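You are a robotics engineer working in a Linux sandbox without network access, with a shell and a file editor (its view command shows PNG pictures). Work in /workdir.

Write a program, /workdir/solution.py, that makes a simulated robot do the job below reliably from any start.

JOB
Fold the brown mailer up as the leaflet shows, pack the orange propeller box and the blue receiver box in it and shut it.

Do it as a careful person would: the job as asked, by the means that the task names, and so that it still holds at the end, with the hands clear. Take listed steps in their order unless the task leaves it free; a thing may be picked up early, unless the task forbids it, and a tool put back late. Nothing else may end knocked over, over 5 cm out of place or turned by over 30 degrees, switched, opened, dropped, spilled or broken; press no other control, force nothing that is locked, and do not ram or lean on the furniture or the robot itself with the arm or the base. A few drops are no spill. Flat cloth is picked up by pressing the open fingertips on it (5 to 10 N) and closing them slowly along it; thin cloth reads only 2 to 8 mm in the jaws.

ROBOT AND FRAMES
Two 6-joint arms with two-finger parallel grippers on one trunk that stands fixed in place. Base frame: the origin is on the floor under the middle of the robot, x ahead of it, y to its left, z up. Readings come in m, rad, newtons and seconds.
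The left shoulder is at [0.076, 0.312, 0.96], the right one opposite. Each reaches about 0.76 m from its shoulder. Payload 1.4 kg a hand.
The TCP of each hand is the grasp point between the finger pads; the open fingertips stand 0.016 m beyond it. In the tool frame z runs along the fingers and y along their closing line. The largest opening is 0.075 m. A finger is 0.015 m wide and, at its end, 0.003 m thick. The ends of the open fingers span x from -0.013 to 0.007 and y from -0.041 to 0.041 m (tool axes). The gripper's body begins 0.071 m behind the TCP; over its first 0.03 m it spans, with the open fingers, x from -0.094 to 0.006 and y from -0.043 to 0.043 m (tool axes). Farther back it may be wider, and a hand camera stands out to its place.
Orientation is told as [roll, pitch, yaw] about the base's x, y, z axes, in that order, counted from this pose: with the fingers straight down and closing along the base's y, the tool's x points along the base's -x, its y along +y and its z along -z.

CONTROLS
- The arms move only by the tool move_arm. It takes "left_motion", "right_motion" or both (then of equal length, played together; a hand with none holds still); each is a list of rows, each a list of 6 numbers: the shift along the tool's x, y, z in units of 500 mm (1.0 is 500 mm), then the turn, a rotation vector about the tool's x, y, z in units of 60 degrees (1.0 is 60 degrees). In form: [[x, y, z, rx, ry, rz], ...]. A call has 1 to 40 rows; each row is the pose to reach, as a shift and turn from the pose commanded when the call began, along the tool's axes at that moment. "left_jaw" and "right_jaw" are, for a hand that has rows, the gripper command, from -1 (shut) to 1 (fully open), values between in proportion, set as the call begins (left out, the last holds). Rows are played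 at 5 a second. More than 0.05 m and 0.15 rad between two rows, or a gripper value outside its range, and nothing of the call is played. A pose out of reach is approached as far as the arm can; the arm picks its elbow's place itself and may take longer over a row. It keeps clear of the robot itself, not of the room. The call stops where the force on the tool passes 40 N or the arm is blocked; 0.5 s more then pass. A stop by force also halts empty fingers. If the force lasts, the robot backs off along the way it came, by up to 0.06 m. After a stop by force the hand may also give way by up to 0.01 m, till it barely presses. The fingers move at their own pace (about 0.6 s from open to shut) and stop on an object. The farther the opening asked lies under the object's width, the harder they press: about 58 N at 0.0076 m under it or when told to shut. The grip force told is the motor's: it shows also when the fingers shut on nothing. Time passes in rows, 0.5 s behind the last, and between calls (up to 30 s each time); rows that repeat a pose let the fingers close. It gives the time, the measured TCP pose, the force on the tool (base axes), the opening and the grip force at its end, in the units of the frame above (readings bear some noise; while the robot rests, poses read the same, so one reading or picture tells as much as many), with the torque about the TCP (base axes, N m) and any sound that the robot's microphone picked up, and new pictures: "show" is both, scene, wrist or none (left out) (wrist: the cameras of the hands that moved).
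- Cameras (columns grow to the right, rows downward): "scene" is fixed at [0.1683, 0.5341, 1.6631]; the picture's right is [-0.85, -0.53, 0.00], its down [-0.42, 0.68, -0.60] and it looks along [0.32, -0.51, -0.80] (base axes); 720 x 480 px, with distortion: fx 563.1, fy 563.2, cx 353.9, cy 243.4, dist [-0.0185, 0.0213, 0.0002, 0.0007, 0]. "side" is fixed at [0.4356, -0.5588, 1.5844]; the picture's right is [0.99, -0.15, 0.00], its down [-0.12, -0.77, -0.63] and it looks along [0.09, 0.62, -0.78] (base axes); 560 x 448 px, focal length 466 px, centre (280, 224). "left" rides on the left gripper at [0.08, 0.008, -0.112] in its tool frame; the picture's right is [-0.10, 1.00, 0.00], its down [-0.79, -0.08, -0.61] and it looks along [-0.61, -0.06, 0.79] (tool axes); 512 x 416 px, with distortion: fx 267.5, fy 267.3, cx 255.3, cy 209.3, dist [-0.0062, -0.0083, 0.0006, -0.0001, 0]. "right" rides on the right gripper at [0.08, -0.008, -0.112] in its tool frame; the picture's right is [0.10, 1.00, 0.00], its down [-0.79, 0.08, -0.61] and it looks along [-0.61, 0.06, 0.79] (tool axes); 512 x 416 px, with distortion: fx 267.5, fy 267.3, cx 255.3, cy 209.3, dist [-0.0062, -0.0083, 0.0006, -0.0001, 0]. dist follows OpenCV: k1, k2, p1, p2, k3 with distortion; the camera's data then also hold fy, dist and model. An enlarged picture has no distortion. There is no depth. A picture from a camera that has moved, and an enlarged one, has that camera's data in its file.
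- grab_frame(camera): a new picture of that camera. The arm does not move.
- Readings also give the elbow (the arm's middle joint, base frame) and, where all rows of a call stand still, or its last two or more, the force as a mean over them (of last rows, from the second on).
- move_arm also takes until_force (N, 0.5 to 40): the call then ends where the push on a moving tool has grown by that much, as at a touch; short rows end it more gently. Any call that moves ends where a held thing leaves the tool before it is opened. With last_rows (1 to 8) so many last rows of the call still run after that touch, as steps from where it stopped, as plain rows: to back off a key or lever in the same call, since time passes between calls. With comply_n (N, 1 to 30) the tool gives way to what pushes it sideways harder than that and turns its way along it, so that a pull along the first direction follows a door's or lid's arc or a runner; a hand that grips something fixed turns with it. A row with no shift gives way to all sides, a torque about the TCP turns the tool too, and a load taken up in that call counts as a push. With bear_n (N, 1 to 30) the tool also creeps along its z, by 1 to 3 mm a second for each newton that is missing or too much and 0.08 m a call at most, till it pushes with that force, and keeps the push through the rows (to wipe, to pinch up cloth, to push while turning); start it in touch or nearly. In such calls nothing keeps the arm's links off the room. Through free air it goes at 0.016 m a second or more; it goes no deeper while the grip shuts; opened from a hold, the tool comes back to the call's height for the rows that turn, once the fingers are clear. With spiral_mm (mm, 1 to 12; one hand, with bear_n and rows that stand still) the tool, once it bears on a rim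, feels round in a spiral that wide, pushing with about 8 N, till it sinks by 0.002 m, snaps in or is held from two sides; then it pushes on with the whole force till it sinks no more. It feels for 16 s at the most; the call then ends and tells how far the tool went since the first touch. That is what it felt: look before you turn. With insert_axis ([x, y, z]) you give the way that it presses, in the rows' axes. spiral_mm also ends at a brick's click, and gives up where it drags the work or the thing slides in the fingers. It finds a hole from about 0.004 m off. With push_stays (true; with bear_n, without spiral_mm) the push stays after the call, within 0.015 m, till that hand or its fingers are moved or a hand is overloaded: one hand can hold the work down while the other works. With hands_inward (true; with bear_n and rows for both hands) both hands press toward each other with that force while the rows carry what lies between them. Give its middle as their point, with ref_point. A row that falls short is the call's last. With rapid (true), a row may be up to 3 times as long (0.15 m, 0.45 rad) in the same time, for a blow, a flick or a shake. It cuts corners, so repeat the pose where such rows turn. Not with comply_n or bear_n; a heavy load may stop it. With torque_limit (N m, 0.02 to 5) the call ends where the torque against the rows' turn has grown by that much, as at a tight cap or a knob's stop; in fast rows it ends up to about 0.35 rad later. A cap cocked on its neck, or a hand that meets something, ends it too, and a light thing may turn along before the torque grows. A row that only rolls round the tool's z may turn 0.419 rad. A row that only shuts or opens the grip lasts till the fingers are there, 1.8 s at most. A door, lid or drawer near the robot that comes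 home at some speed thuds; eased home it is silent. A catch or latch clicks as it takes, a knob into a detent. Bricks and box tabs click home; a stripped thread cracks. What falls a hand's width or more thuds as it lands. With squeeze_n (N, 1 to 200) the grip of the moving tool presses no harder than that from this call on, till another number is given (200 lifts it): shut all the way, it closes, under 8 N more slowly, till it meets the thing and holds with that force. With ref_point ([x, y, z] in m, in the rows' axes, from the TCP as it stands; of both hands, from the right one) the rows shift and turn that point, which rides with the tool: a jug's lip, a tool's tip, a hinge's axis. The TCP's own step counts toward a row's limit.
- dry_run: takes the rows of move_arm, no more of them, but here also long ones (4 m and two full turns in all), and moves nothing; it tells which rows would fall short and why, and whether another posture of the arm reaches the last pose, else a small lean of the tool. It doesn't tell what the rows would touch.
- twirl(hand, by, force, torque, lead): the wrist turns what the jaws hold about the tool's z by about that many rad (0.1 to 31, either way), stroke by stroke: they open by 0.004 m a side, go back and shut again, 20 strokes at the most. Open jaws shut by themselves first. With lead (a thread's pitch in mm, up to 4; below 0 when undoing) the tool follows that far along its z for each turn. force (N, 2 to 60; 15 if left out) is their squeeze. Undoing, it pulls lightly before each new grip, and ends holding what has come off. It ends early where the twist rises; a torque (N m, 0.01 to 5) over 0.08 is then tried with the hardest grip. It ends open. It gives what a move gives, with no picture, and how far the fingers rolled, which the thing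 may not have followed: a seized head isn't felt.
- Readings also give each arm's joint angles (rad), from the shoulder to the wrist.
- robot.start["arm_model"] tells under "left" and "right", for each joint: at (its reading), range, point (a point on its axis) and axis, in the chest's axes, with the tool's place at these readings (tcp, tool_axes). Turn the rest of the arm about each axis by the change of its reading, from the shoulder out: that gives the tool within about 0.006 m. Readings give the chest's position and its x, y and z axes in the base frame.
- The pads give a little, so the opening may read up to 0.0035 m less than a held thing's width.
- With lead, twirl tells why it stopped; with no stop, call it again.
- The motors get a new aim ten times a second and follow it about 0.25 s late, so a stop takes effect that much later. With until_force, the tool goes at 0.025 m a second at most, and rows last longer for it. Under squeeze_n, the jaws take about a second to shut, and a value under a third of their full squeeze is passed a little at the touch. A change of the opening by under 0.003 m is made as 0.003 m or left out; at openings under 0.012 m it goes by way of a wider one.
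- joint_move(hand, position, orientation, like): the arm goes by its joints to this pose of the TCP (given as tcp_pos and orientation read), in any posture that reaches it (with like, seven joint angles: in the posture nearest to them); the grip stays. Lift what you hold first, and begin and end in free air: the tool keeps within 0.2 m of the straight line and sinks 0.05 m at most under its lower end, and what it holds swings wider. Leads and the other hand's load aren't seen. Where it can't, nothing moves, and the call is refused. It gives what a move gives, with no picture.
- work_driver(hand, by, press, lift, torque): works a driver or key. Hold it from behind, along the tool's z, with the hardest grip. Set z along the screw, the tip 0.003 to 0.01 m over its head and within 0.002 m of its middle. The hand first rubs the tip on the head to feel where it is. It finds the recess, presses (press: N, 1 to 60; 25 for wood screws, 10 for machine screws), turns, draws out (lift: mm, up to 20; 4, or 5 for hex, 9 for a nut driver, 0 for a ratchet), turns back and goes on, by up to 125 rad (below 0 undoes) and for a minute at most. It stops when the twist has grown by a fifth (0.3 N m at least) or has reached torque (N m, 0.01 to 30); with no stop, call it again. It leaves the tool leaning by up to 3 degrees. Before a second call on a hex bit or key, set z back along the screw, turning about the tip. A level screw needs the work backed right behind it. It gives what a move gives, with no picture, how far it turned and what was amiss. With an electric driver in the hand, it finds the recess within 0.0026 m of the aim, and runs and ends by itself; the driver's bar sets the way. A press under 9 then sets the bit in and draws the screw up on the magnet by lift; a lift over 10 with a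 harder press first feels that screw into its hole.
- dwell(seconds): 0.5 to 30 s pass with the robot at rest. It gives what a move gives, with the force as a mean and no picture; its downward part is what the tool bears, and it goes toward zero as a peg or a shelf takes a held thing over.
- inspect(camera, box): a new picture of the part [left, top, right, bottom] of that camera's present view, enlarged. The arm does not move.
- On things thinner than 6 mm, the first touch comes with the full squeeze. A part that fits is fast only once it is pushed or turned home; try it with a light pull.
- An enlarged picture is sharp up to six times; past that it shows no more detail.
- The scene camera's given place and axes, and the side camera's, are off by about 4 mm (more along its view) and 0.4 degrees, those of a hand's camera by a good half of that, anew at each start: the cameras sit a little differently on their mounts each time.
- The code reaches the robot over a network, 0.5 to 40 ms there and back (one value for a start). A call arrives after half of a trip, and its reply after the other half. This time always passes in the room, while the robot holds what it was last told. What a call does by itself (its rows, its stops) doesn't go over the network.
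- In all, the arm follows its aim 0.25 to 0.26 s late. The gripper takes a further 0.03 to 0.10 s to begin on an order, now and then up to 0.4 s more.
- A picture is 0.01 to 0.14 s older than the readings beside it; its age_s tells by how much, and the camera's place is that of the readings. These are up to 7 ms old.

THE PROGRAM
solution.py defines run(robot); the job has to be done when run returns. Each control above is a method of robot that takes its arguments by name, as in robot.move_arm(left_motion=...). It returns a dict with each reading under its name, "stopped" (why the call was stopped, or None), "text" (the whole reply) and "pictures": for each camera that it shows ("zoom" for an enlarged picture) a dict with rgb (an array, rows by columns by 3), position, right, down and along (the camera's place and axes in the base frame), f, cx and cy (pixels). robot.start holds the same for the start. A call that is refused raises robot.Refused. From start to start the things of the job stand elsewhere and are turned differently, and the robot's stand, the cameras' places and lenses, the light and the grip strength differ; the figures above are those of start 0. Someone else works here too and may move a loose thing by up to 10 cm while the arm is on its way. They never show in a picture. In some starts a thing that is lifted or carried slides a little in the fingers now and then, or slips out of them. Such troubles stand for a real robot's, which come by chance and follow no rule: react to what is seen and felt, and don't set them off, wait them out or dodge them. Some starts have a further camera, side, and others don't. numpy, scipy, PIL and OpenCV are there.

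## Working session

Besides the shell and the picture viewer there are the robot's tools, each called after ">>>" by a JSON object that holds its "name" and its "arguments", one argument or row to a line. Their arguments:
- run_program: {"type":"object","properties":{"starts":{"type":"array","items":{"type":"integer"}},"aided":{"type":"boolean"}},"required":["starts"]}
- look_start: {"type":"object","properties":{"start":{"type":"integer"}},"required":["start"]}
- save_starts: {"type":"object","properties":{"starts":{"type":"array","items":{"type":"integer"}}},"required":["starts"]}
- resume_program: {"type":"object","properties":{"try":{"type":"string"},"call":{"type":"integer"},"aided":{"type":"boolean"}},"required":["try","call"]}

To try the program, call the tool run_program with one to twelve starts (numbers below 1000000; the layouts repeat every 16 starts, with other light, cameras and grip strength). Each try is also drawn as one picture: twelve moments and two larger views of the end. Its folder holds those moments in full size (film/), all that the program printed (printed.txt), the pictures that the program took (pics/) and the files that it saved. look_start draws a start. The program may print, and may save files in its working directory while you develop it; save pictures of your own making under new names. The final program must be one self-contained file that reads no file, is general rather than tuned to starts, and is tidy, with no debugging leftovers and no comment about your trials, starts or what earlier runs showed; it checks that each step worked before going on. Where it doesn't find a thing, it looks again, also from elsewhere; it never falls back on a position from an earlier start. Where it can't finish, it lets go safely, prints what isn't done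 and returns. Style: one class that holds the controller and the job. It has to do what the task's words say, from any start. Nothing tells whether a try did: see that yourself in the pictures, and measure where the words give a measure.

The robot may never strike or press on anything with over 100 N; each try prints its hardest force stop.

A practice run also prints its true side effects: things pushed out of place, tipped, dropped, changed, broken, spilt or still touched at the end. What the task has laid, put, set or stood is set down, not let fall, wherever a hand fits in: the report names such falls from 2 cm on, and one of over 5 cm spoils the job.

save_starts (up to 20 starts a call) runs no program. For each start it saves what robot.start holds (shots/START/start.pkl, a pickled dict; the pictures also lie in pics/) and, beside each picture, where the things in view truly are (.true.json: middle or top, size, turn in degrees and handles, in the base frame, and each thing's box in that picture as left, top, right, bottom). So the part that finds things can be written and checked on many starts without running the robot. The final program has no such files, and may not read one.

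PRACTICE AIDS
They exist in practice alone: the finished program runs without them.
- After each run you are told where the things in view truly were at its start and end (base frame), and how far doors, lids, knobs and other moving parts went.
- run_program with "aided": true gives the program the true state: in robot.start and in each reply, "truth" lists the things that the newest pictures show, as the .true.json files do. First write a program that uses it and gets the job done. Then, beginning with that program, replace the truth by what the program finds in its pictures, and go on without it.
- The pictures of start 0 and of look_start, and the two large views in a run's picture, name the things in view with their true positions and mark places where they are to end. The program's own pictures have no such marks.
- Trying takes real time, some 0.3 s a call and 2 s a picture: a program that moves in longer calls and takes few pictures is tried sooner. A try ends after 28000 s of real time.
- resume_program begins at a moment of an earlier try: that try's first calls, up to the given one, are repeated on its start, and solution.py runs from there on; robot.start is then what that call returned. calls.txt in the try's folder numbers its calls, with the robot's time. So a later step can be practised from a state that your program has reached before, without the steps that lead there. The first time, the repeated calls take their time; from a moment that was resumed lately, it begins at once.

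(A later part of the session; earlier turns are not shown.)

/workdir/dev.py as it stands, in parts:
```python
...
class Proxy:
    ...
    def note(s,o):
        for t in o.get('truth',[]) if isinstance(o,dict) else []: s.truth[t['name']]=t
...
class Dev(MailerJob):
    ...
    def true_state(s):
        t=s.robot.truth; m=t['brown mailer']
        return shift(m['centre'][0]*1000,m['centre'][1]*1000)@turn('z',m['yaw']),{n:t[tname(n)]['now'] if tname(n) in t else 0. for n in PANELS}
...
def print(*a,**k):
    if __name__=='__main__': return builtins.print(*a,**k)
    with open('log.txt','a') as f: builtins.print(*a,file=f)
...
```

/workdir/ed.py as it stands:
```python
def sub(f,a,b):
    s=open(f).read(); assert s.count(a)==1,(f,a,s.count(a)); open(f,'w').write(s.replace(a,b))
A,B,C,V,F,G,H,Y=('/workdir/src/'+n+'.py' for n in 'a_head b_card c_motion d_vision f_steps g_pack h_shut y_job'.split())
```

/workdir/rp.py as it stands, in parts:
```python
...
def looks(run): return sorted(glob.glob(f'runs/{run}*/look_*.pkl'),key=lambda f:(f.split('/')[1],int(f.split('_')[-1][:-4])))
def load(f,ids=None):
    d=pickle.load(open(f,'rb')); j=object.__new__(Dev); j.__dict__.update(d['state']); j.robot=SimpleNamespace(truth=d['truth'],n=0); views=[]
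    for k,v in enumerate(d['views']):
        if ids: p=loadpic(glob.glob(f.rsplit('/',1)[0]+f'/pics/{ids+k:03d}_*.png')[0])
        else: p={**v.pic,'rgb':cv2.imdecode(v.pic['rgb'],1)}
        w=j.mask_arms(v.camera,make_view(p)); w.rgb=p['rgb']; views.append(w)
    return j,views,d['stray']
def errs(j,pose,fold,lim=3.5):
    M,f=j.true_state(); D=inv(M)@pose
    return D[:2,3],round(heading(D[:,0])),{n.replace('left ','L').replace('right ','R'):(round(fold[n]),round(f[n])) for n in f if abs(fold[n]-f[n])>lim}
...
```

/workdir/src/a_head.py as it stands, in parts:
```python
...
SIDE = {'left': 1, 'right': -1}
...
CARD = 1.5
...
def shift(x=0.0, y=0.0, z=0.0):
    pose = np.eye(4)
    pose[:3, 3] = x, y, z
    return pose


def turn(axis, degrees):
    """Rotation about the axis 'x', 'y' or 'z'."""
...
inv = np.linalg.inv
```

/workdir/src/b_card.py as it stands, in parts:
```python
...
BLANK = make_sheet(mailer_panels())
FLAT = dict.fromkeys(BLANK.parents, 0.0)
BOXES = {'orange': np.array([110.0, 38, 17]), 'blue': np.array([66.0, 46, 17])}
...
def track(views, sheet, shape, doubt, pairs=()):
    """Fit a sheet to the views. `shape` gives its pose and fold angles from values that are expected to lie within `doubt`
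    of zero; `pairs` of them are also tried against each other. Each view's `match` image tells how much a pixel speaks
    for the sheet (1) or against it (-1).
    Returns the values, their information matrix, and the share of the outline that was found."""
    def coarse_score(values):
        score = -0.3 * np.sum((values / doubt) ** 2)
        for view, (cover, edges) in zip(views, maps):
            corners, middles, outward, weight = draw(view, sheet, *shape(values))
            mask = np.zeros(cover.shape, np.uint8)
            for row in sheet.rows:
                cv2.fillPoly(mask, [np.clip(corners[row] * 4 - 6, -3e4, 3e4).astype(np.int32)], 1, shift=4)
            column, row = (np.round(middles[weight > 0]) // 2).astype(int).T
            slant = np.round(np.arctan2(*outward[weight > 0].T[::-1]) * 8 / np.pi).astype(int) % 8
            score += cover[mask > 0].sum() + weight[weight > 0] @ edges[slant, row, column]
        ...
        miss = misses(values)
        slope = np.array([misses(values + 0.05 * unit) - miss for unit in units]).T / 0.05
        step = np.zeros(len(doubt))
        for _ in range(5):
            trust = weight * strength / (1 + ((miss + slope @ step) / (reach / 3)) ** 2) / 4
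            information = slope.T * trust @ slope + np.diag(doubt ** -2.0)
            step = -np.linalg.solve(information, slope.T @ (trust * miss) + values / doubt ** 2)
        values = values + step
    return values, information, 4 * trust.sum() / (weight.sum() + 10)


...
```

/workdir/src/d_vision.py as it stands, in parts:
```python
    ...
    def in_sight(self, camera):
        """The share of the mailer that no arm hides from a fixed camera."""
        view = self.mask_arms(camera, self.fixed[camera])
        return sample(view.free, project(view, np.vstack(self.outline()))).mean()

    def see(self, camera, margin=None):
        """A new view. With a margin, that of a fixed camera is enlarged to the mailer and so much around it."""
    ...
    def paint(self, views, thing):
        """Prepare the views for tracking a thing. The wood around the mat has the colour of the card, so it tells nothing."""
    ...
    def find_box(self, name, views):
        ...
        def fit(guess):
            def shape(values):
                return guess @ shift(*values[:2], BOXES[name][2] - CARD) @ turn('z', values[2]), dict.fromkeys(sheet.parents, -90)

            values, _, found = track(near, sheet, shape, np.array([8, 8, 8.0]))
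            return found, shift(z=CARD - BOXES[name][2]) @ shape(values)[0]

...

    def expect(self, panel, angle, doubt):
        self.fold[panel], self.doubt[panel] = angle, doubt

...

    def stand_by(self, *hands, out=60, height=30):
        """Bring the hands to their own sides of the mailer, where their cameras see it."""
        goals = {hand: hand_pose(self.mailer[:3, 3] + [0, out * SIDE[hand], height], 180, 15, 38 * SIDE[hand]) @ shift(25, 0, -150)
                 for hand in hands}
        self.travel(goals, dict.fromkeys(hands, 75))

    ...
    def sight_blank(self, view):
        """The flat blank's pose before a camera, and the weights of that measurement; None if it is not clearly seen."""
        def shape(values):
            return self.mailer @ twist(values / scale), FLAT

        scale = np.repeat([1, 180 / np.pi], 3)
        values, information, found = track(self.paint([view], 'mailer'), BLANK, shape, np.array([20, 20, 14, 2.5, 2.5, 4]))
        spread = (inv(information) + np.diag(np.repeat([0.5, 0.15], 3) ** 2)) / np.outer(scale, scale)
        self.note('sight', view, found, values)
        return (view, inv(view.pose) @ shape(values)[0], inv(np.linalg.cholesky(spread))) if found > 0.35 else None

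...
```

View /workdir/v/a.png

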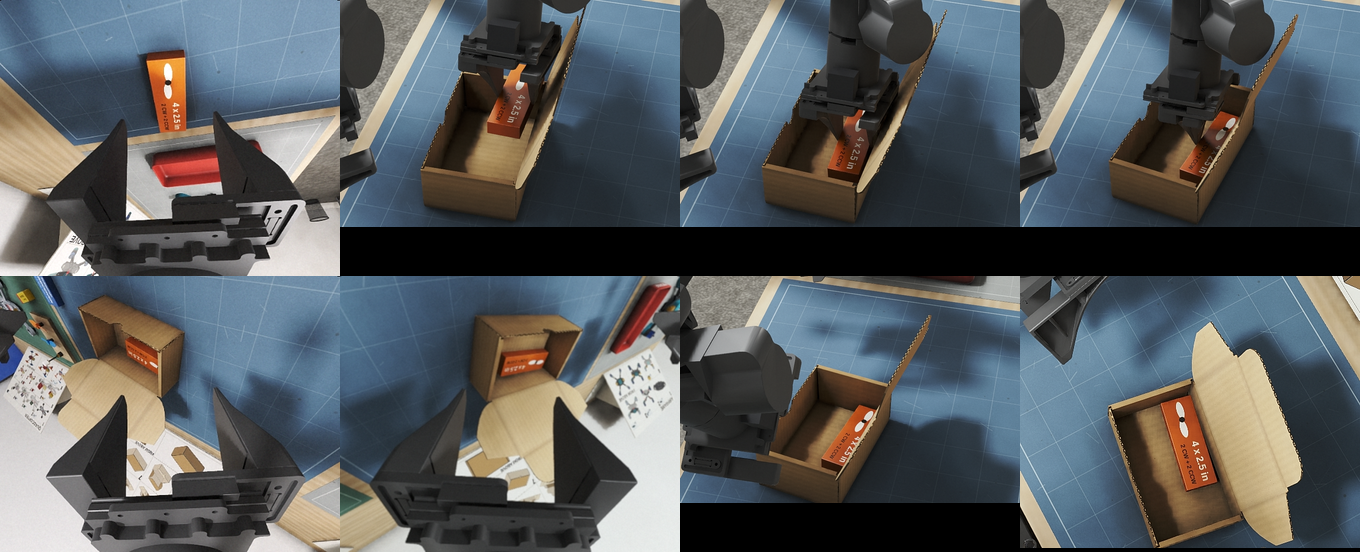

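```bash
cd /workdir && cp -r src old/src_075 && python - <<'E'
from ed import *
sub(B,"    Returns the values, their information matrix, and the share of the outline that was found.\"\"\"\n    def coarse_score(values):\n        score = -0.3 * np.sum((values / doubt) ** 2)",
"    Returns the values, their information matrix, the share of the outline that was found, and a score by which fits to\n    the same views compare.\"\"\"\n    def coarse_score(values):\n        score = -0.3 * np.sum((values / doubt) ** 2)")
sub(B,"    return values, information, 4 * trust.sum() / (weight.sum() + 10)","    return SimpleNamespace(values=values, information=information, found=4 * trust.sum() / (weight.sum() + 10), score=coarse_score(values))")
sub(V,"""            values, _, found = track(near, sheet, shape, np.array([8, 8, 8.0]))
            return found, shift(z=CARD - BOXES[name][2]) @ shape(values)[0]""","""            result = track(near, sheet, shape, np.array([8, 8, 8.0]))
            return result.found, shift(z=CARD - BOXES[name][2]) @ shape(result.values)[0]""")
sub(V,"""        values, information, found = track(self.paint([view], 'mailer'), BLANK, shape, np.array([20, 20, 14, 2.5, 2.5, 4]))
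        spread = (inv(information) +""","""        fit = track(self.paint([view], 'mailer'), BLANK, shape, np.array([20, 20, 14, 2.5, 2.5, 4]))
        spread = (inv(fit.information) +""")
sub(V,"self.note('sight', view, found, values)","self.note('sight', view, fit.found, fit.values)")
sub(V,"shape(values)[0], inv(np.linalg.cholesky(spread))) if found > 0.35 else None","shape(fit.values)[0], inv(np.linalg.cholesky(spread))) if fit.found > 0.35 else None")
s=open(V).read()
a=s.index("    def expect(self"); b=s.index("    def stand_by(self")
s=s[:a]+'''    def expect(self, panel, angle, doubt, failed=None):
        """Note the angle that a step should have left a crease at, and the angle if it has failed."""
        self.fold[panel], self.doubt[panel] = angle, doubt
        if failed is not None:
            self.otherwise[panel] = failed

    def fit_mailer(self, views, pose, fold, stray, doubts):
        def shape(values):
            loose = {panel: fold[panel] + value for panel, value in zip(doubts, values[3:])}
            return pose @ shift(*values[:2]) @ turn('z', values[2]), {**fold, **loose}

        index = {panel: 3 + number for number, panel in enumerate(doubts)}
        pairs = [(index[BLANK.parents[panel]], index[panel]) for panel in index
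                 if BLANK.parents[panel] in index and not panel.endswith(('ear', 'wing'))]
        fit = track(views, BLANK, shape, np.array([stray, stray, stray / 2.5, *doubts.values()]), pairs)
        fit.pose, fit.fold = shape(fit.values)
        return fit

    def look(self, *hands, stray=8):
        """Measure the mailer's pose and its loose creases with the fixed cameras and those of these hands. Tells whether
        it was found."""
        def best(poses, stray):
            return max((self.fit_mailer(views, pose, fold, stray, self.doubt) for pose in poses for fold in folds), key=lambda fit: fit.score)

        def take_views(margin):
            return self.paint([self.see(camera, margin) for camera in (*hands, *self.fixed)
                               if camera in SIDE or self.in_sight(camera) > 0.2], 'mailer')

        folds = [self.fold, self.otherwise] if max(abs(self.fold[panel] - self.otherwise[panel]) for panel in FLAT) > 20 else [self.fold]
        views = take_views(3 * stray + 10)
        fit = best([self.mailer], stray)
        self.note('look', views, stray, fit)
        if fit.found < 0.38 or np.hypot(*fit.values[:2]) > 2.5 * stray:
            views = take_views(150)
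            fit = best([self.mailer, self.seen_at], 45)
            folds.append(fit.fold)
            fit = best([fit.pose], 8)
            self.note('look', views, 45, fit)
        if fit.found > 0.3:
            self.mailer = self.seen_at = fit.pose
            self.fold, self.otherwise, self.doubt = fit.fold, dict(fit.fold), dict.fromkeys(self.doubt, 4.0)
        return fit.found > 0.3

'''+s[b:]
open(V,'w').write(s)
E
cat > vt5.py <<'E'
exec(open('rp.py').read())
def replay(f,prev,views2=None):
    j,views,stray=load(f); p=pickle.load(open(prev,'rb'))
    jp=object.__new__(Dev); jp.robot=SimpleNamespace(truth=p['truth'])
    j.seen_at,j.otherwise=jp.true_state()
    return j,views,stray
for run,n0,n in (('070_start1',None,295),('070_start2',210,251),('070_start4',231,265),('074',265,281),('075_start3',700,743)):
    L=looks(run); f=[x for x in L if x.endswith(f'_{n}.pkl')][0]; i=L.index(f)
    j,views,stray=replay(f,L[i-2]); j.paint(views,'mailer')
    print(run,n,{k:round(v) for k,v in j.true_state()[1].items() if abs(v)>3 and k in('back','lid','tuck')},{k:round(v) for k,v in j.doubt.items() if v>4})
    for nm,pose,fold in (('ee',j.mailer,j.fold),('eo',j.mailer,j.otherwise),('oe',j.seen_at,j.fold),('oo',j.seen_at,j.otherwise)):
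        t=time.time(); r=j.fit_mailer(views,pose,fold,45,j.doubt); t=time.time()-t
        r2=j.fit_mailer(views,r.pose,fold,8,j.doubt); r3=j.fit_mailer(views,r.pose,r.fold,8,j.doubt)
        print(' ',nm,'%.1fs'%t,*['| %.2f %.0f %s'%(q.found,q.score,' '.join(map(str,errs(j,q.pose,q.fold,12))).replace("'",'')[:70]) for q in (r,r2,r3)])
E
python vt5.py 2>&1 | cut -c1-250
```

```text
070_start1 295 {'back': 28, 'lid': 42, 'tuck': 9} {'tuck': 20, 'back': 28, 'lid': 28, 'left back ear': 10, 'right back ear': 10, 'left wing': 5, 'right wing': 5}
  ee 1.1s | 0.43 615 [-1.8 -1.5] 0 {back: (70, 28), lid: (-30, 42), tuck: (55, 9), Lback ea | 0.45 626 [-1.4 -1.4] 0 {back: (82, 28), lid: (-44, 42), tuck: (47, 9), Lback ea | 0.43 619 [-1.7 -1.5] 0 {back: (69, 28), lid: (-29, 42), tuck: (55, 9), Lba
  eo 1.0s | 0.43 602 [-7.1 -1.5] 0 {lid: (20, 42)} | 0.57 668 [-2.3 -1.7] 0 {tuck: (80, 9)} | 0.69 698 [-2.  -1.8] 0 {}
  oe 1.1s | 0.43 619 [-1.2 -1.4] 0 {back: (89, 28), lid: (-51, 42), tuck: (37, 9), Rback ea | 0.44 626 [-1.4 -1.4] 0 {back: (82, 28), lid: (-45, 42), tuck: (46, 9), Lback ea | 0.44 627 [-1.3 -1.4] 0 {back: (82, 28), lid: (-45, 42), tuck: (46, 9), Rba
  oo 0.9s | 0.44 603 [-5.5 -1.5] 0 {lid: (20, 42)} | 0.69 698 [-1.9 -1.8] 0 {} | 0.69 699 [-1.9 -1.8] 0 {}
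070_start2 251 {'back': 30, 'lid': 36, 'tuck': 10} {'tuck': 20, 'back': 28, 'lid': 28, 'left back ear': 10, 'right back ear': 10, 'left wing': 5, 'right wing': 5}
  ee 2.1s | 0.37 1134 [ 0.9 -1.1] 0 {back: (73, 30), lid: (-33, 36), tuck: (-20, 10), Lback  | 0.40 1199 [ 1.  -1.1] 0 {back: (73, 30), lid: (-34, 36), tuck: (43, 10), Lback e | 0.40 1200 [ 1.  -1.1] 0 {back: (74, 30), lid: (-35, 36), tuck: (40, 10),
  eo 2.0s | 0.57 1339 [ 0.9 -0.9] 0 {} | 0.57 1333 [ 0.9 -0.8] 0 {} | 0.57 1340 [ 0.9 -0.8] 0 {}
  oe 2.1s | 0.37 1135 [ 0.9 -1.1] 0 {back: (73, 30), lid: (-33, 36), tuck: (-20, 10), Lback  | 0.40 1199 [ 1.  -1.1] 0 {back: (73, 30), lid: (-34, 36), tuck: (43, 10), Lback e | 0.40 1200 [ 1.  -1.1] 0 {back: (74, 30), lid: (-35, 36), tuck: (40, 10),
  oo 2.0s | 0.57 1339 [ 0.9 -0.9] 0 {} | 0.57 1333 [ 0.9 -0.9] 0 {} | 0.57 1340 [ 0.9 -0.8] 0 {}
070_start4 265 {'back': 28, 'lid': 40, 'tuck': 9} {'tuck': 20, 'back': 28, 'lid': 28, 'left back ear': 10, 'right back ear': 10, 'left wing': 5, 'right wing': 5}
  ee 2.0s | 0.48 1431 [ 1.9 -4.9] 0 {back: (88, 28), lid: (-31, 40), tuck: (-26, 9), Lback e | 0.42 1445 [ 1.9 -5. ] 0 {back: (74, 28), lid: (-16, 40), tuck: (-16, 9), Lback e | 0.49 1441 [ 1.9 -4.9] 0 {back: (90, 28), lid: (-34, 40), tuck: (-23, 9),
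  eo 2.1s | 0.32 1400 [10.6 -5.1] 0 {back: (71, 28), lid: (-32, 40), tuck: (125, 9)} | 0.68 1720 [ 1.9 -5.1] 0 {} | 0.45 1543 [ 1.9 -5. ] 0 {back: (74, 28), lid: (-36, 40), tuck: (48, 9)}
  oe 2.0s | 0.42 1451 [ 1.9 -4.9] 0 {back: (88, 28), lid: (-35, 40), tuck: (-11, 9), Lback e | 0.42 1445 [ 1.9 -5. ] 0 {back: (73, 28), lid: (-14, 40), tuck: (-17, 9)} | 0.42 1451 [ 1.9 -4.9] 0 {back: (88, 28), lid: (-35, 40), tuck: (-10, 9), Lback e
  oo 2.1s | 0.29 1358 [14.8 -5.2] 0 {back: (63, 28), lid: (-17, 40), tuck: (123, 9)} | 0.65 1686 [ 2.  -5.1] 0 {} | 0.45 1542 [ 1.8 -5. ] 0 {back: (74, 28), lid: (-36, 40), tuck: (48, 9)}
074 281 {'back': 95, 'lid': -24, 'tuck': 12} {}
  ee 1.9s | 0.09 932 [-65.6  19. ] -21 {} | 0.14 1120 [-52.9   7.5] -10 {} | 0.18 1211 [-44.    0.4] -4 {}
  eo 1.8s | 0.09 940 [-65.5  18.7] -20 {} | 0.23 1228 [-48.2  -0.8] -2 {} | 0.22 1237 [-44.3  -0.7] -2 {}
  oe 1.9s | 0.62 1642 [-0.  -1.6] -1 {} | 0.62 1643 [-0.  -1.6] -1 {} | 0.62 1645 [-0.  -1.6] -1 {}
  oo 1.8s | 0.62 1641 [-0.  -1.6] -1 {} | 0.62 1642 [-0.  -1.6] -1 {} | 0.62 1644 [-0.  -1.6] -1 {}
075_start3 743 {'back': 90, 'lid': 34, 'tuck': 54} {'tuck': 8, 'lid': 30}
  ee 3.7s | 0.45 1339 [-0.4  1.2] 0 {lid: (92, 34), tuck: (85, 54)} | 0.46 1359 [-0.2  1.2] 0 {lid: (92, 34), tuck: (85, 54)} | 0.46 1358 [-0.1  1.1] 0 {lid: (92, 34), tuck: (84, 54)}
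  eo 3.2s | 0.47 1483 [0.2 1.1] 0 {} | 0.48 1493 [0.2 1.1] 0 {} | 0.48 1490 [0.4 1.1] 0 {}
  oe 3.1s | 0.46 1352 [-0.2  1.2] 0 {lid: (92, 34), tuck: (85, 54)} | 0.46 1348 [-0.4  1.2] 0 {lid: (92, 34), tuck: (85, 54)} | 0.45 1345 [-0.3  1.2] 0 {lid: (92, 34), tuck: (84, 54), Lwing: (77, 93)}
  oo 3.3s | 0.48 1444 [0.1 1.1] 0 {} | 0.47 1495 [0.  1.1] 0 {} | 0.48 1497 [0.5 1.1] 0 {}
```

```bash
cd /workdir && ls old && grep -n "def " src/d_vision.py | cut -c1-110 && sed -n '/^def _note/,/^Dev.see/p' dev.py | cut -c1-200
```

```text
e1.py
e10.py
e2.py
e3.py
e4.py
e5.py
e6.py
e7.py
e8.py
e9.py
kin.py
ov1.py
src_064
src_075
t1.py
t2.py
t3.py
4:    def camera_pose(self, camera, given):
9:    def mask_arms(self, camera, view):
27:    def outline(self):
31:    def in_sight(self, camera):
36:    def see(self, camera, margin=None):
46:    def paint(self, views, thing):
59:    def surveys(self):
65:    def find_mat(self, views):
73:    def find_blank(self):
84:    def find_box(self, name, views):
86:        def fit(guess):
87:            def shape(values):
102:    def locate(self, name):
106:    def expect(self, panel, angle, doubt, failed=None):
112:    def fit_mailer(self, views, pose, fold, stray, doubts):
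113:        def shape(values):
124:    def look(self, *hands, stray=8):
127:        def best(poses, stray):
130:        def take_views(margin):
149:    def stand_by(self, *hands, out=60, height=30):
155:    def watch(self, *hands, stray=8, **place):
161:    def viewpoints(self, hand, count):
174:    def sight_blank(self, view):
176:        def shape(values):
185:    def adjust(self, sights, apexes):
187:        def take_on(values):
193:        def misses(values):
207:    def calibrate(self):
def _note(s,kind,*a):
    t=s.robot.truth
    if kind=='box':
        name,score,found=a; k={'orange':'orange propeller box','blue':'blue receiver box'}[name]; o=[]
        if k in t: o=[s.box[name][:2,3]-np.array(t[k]['centre'][:2])*1000,round(wrap(heading(s.box[name][:,0])-t[k]['yaw'],180))]
        print(s.robot.n,'box',name,'%.2f %.2f'%(score,found),*o)
    if kind=='sight': s.__dict__.setdefault('_q',[]).append(f'{a[0].camera[:2]}{a[1]*100:.0f}')
    if kind=='cal':
        print('sights',len(s._q),'worst',sorted(s._q,key=lambda q:q[2:])[:3]); s._q=[]
        pickle.dump(dict(sights=[(_strip(v),p,w) for v,p,w in a[0]],apexes=a[1],mailer=s.mailer,mat=s.mat,seat=s.seat,skew=s.skew,truth=t),open('cal_%d.pkl'%s.robot.n,'wb'))
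    if kind=='look':
        views,stray,found,pose,fold=a; o=[]
        d={k:v for k,v in s.__dict__.items() if k not in('robot','fixed')}; d['reply']={k:v for k,v in s.reply.items() if k not in('pictures','truth','text')}
        pickle.dump(dict(state=d,views=[_strip(v) for v in views],stray=stray,truth=t),open('look_%d.pkl'%s.robot.n,'wb'))
        if 'brown mailer' in t:
            M,f=s.true_state(); D=inv(M)@pose; e={n:round(fold[n]-f[n]) for n in f if abs(fold[n]-f[n])>3.5}
            o=[D[:2,3],round(heading(D[:,0])),e or '']
        if not getattr(s,'QUIET',0) or found<.4 or o and (o[2] or np.abs(o[0]).max()>2.5): print(s.robot.n,'look',''.join(v.camera[1] for v in views),'%.2f'%found,*o)
Dev.see=_see; Dev.note=_note
```

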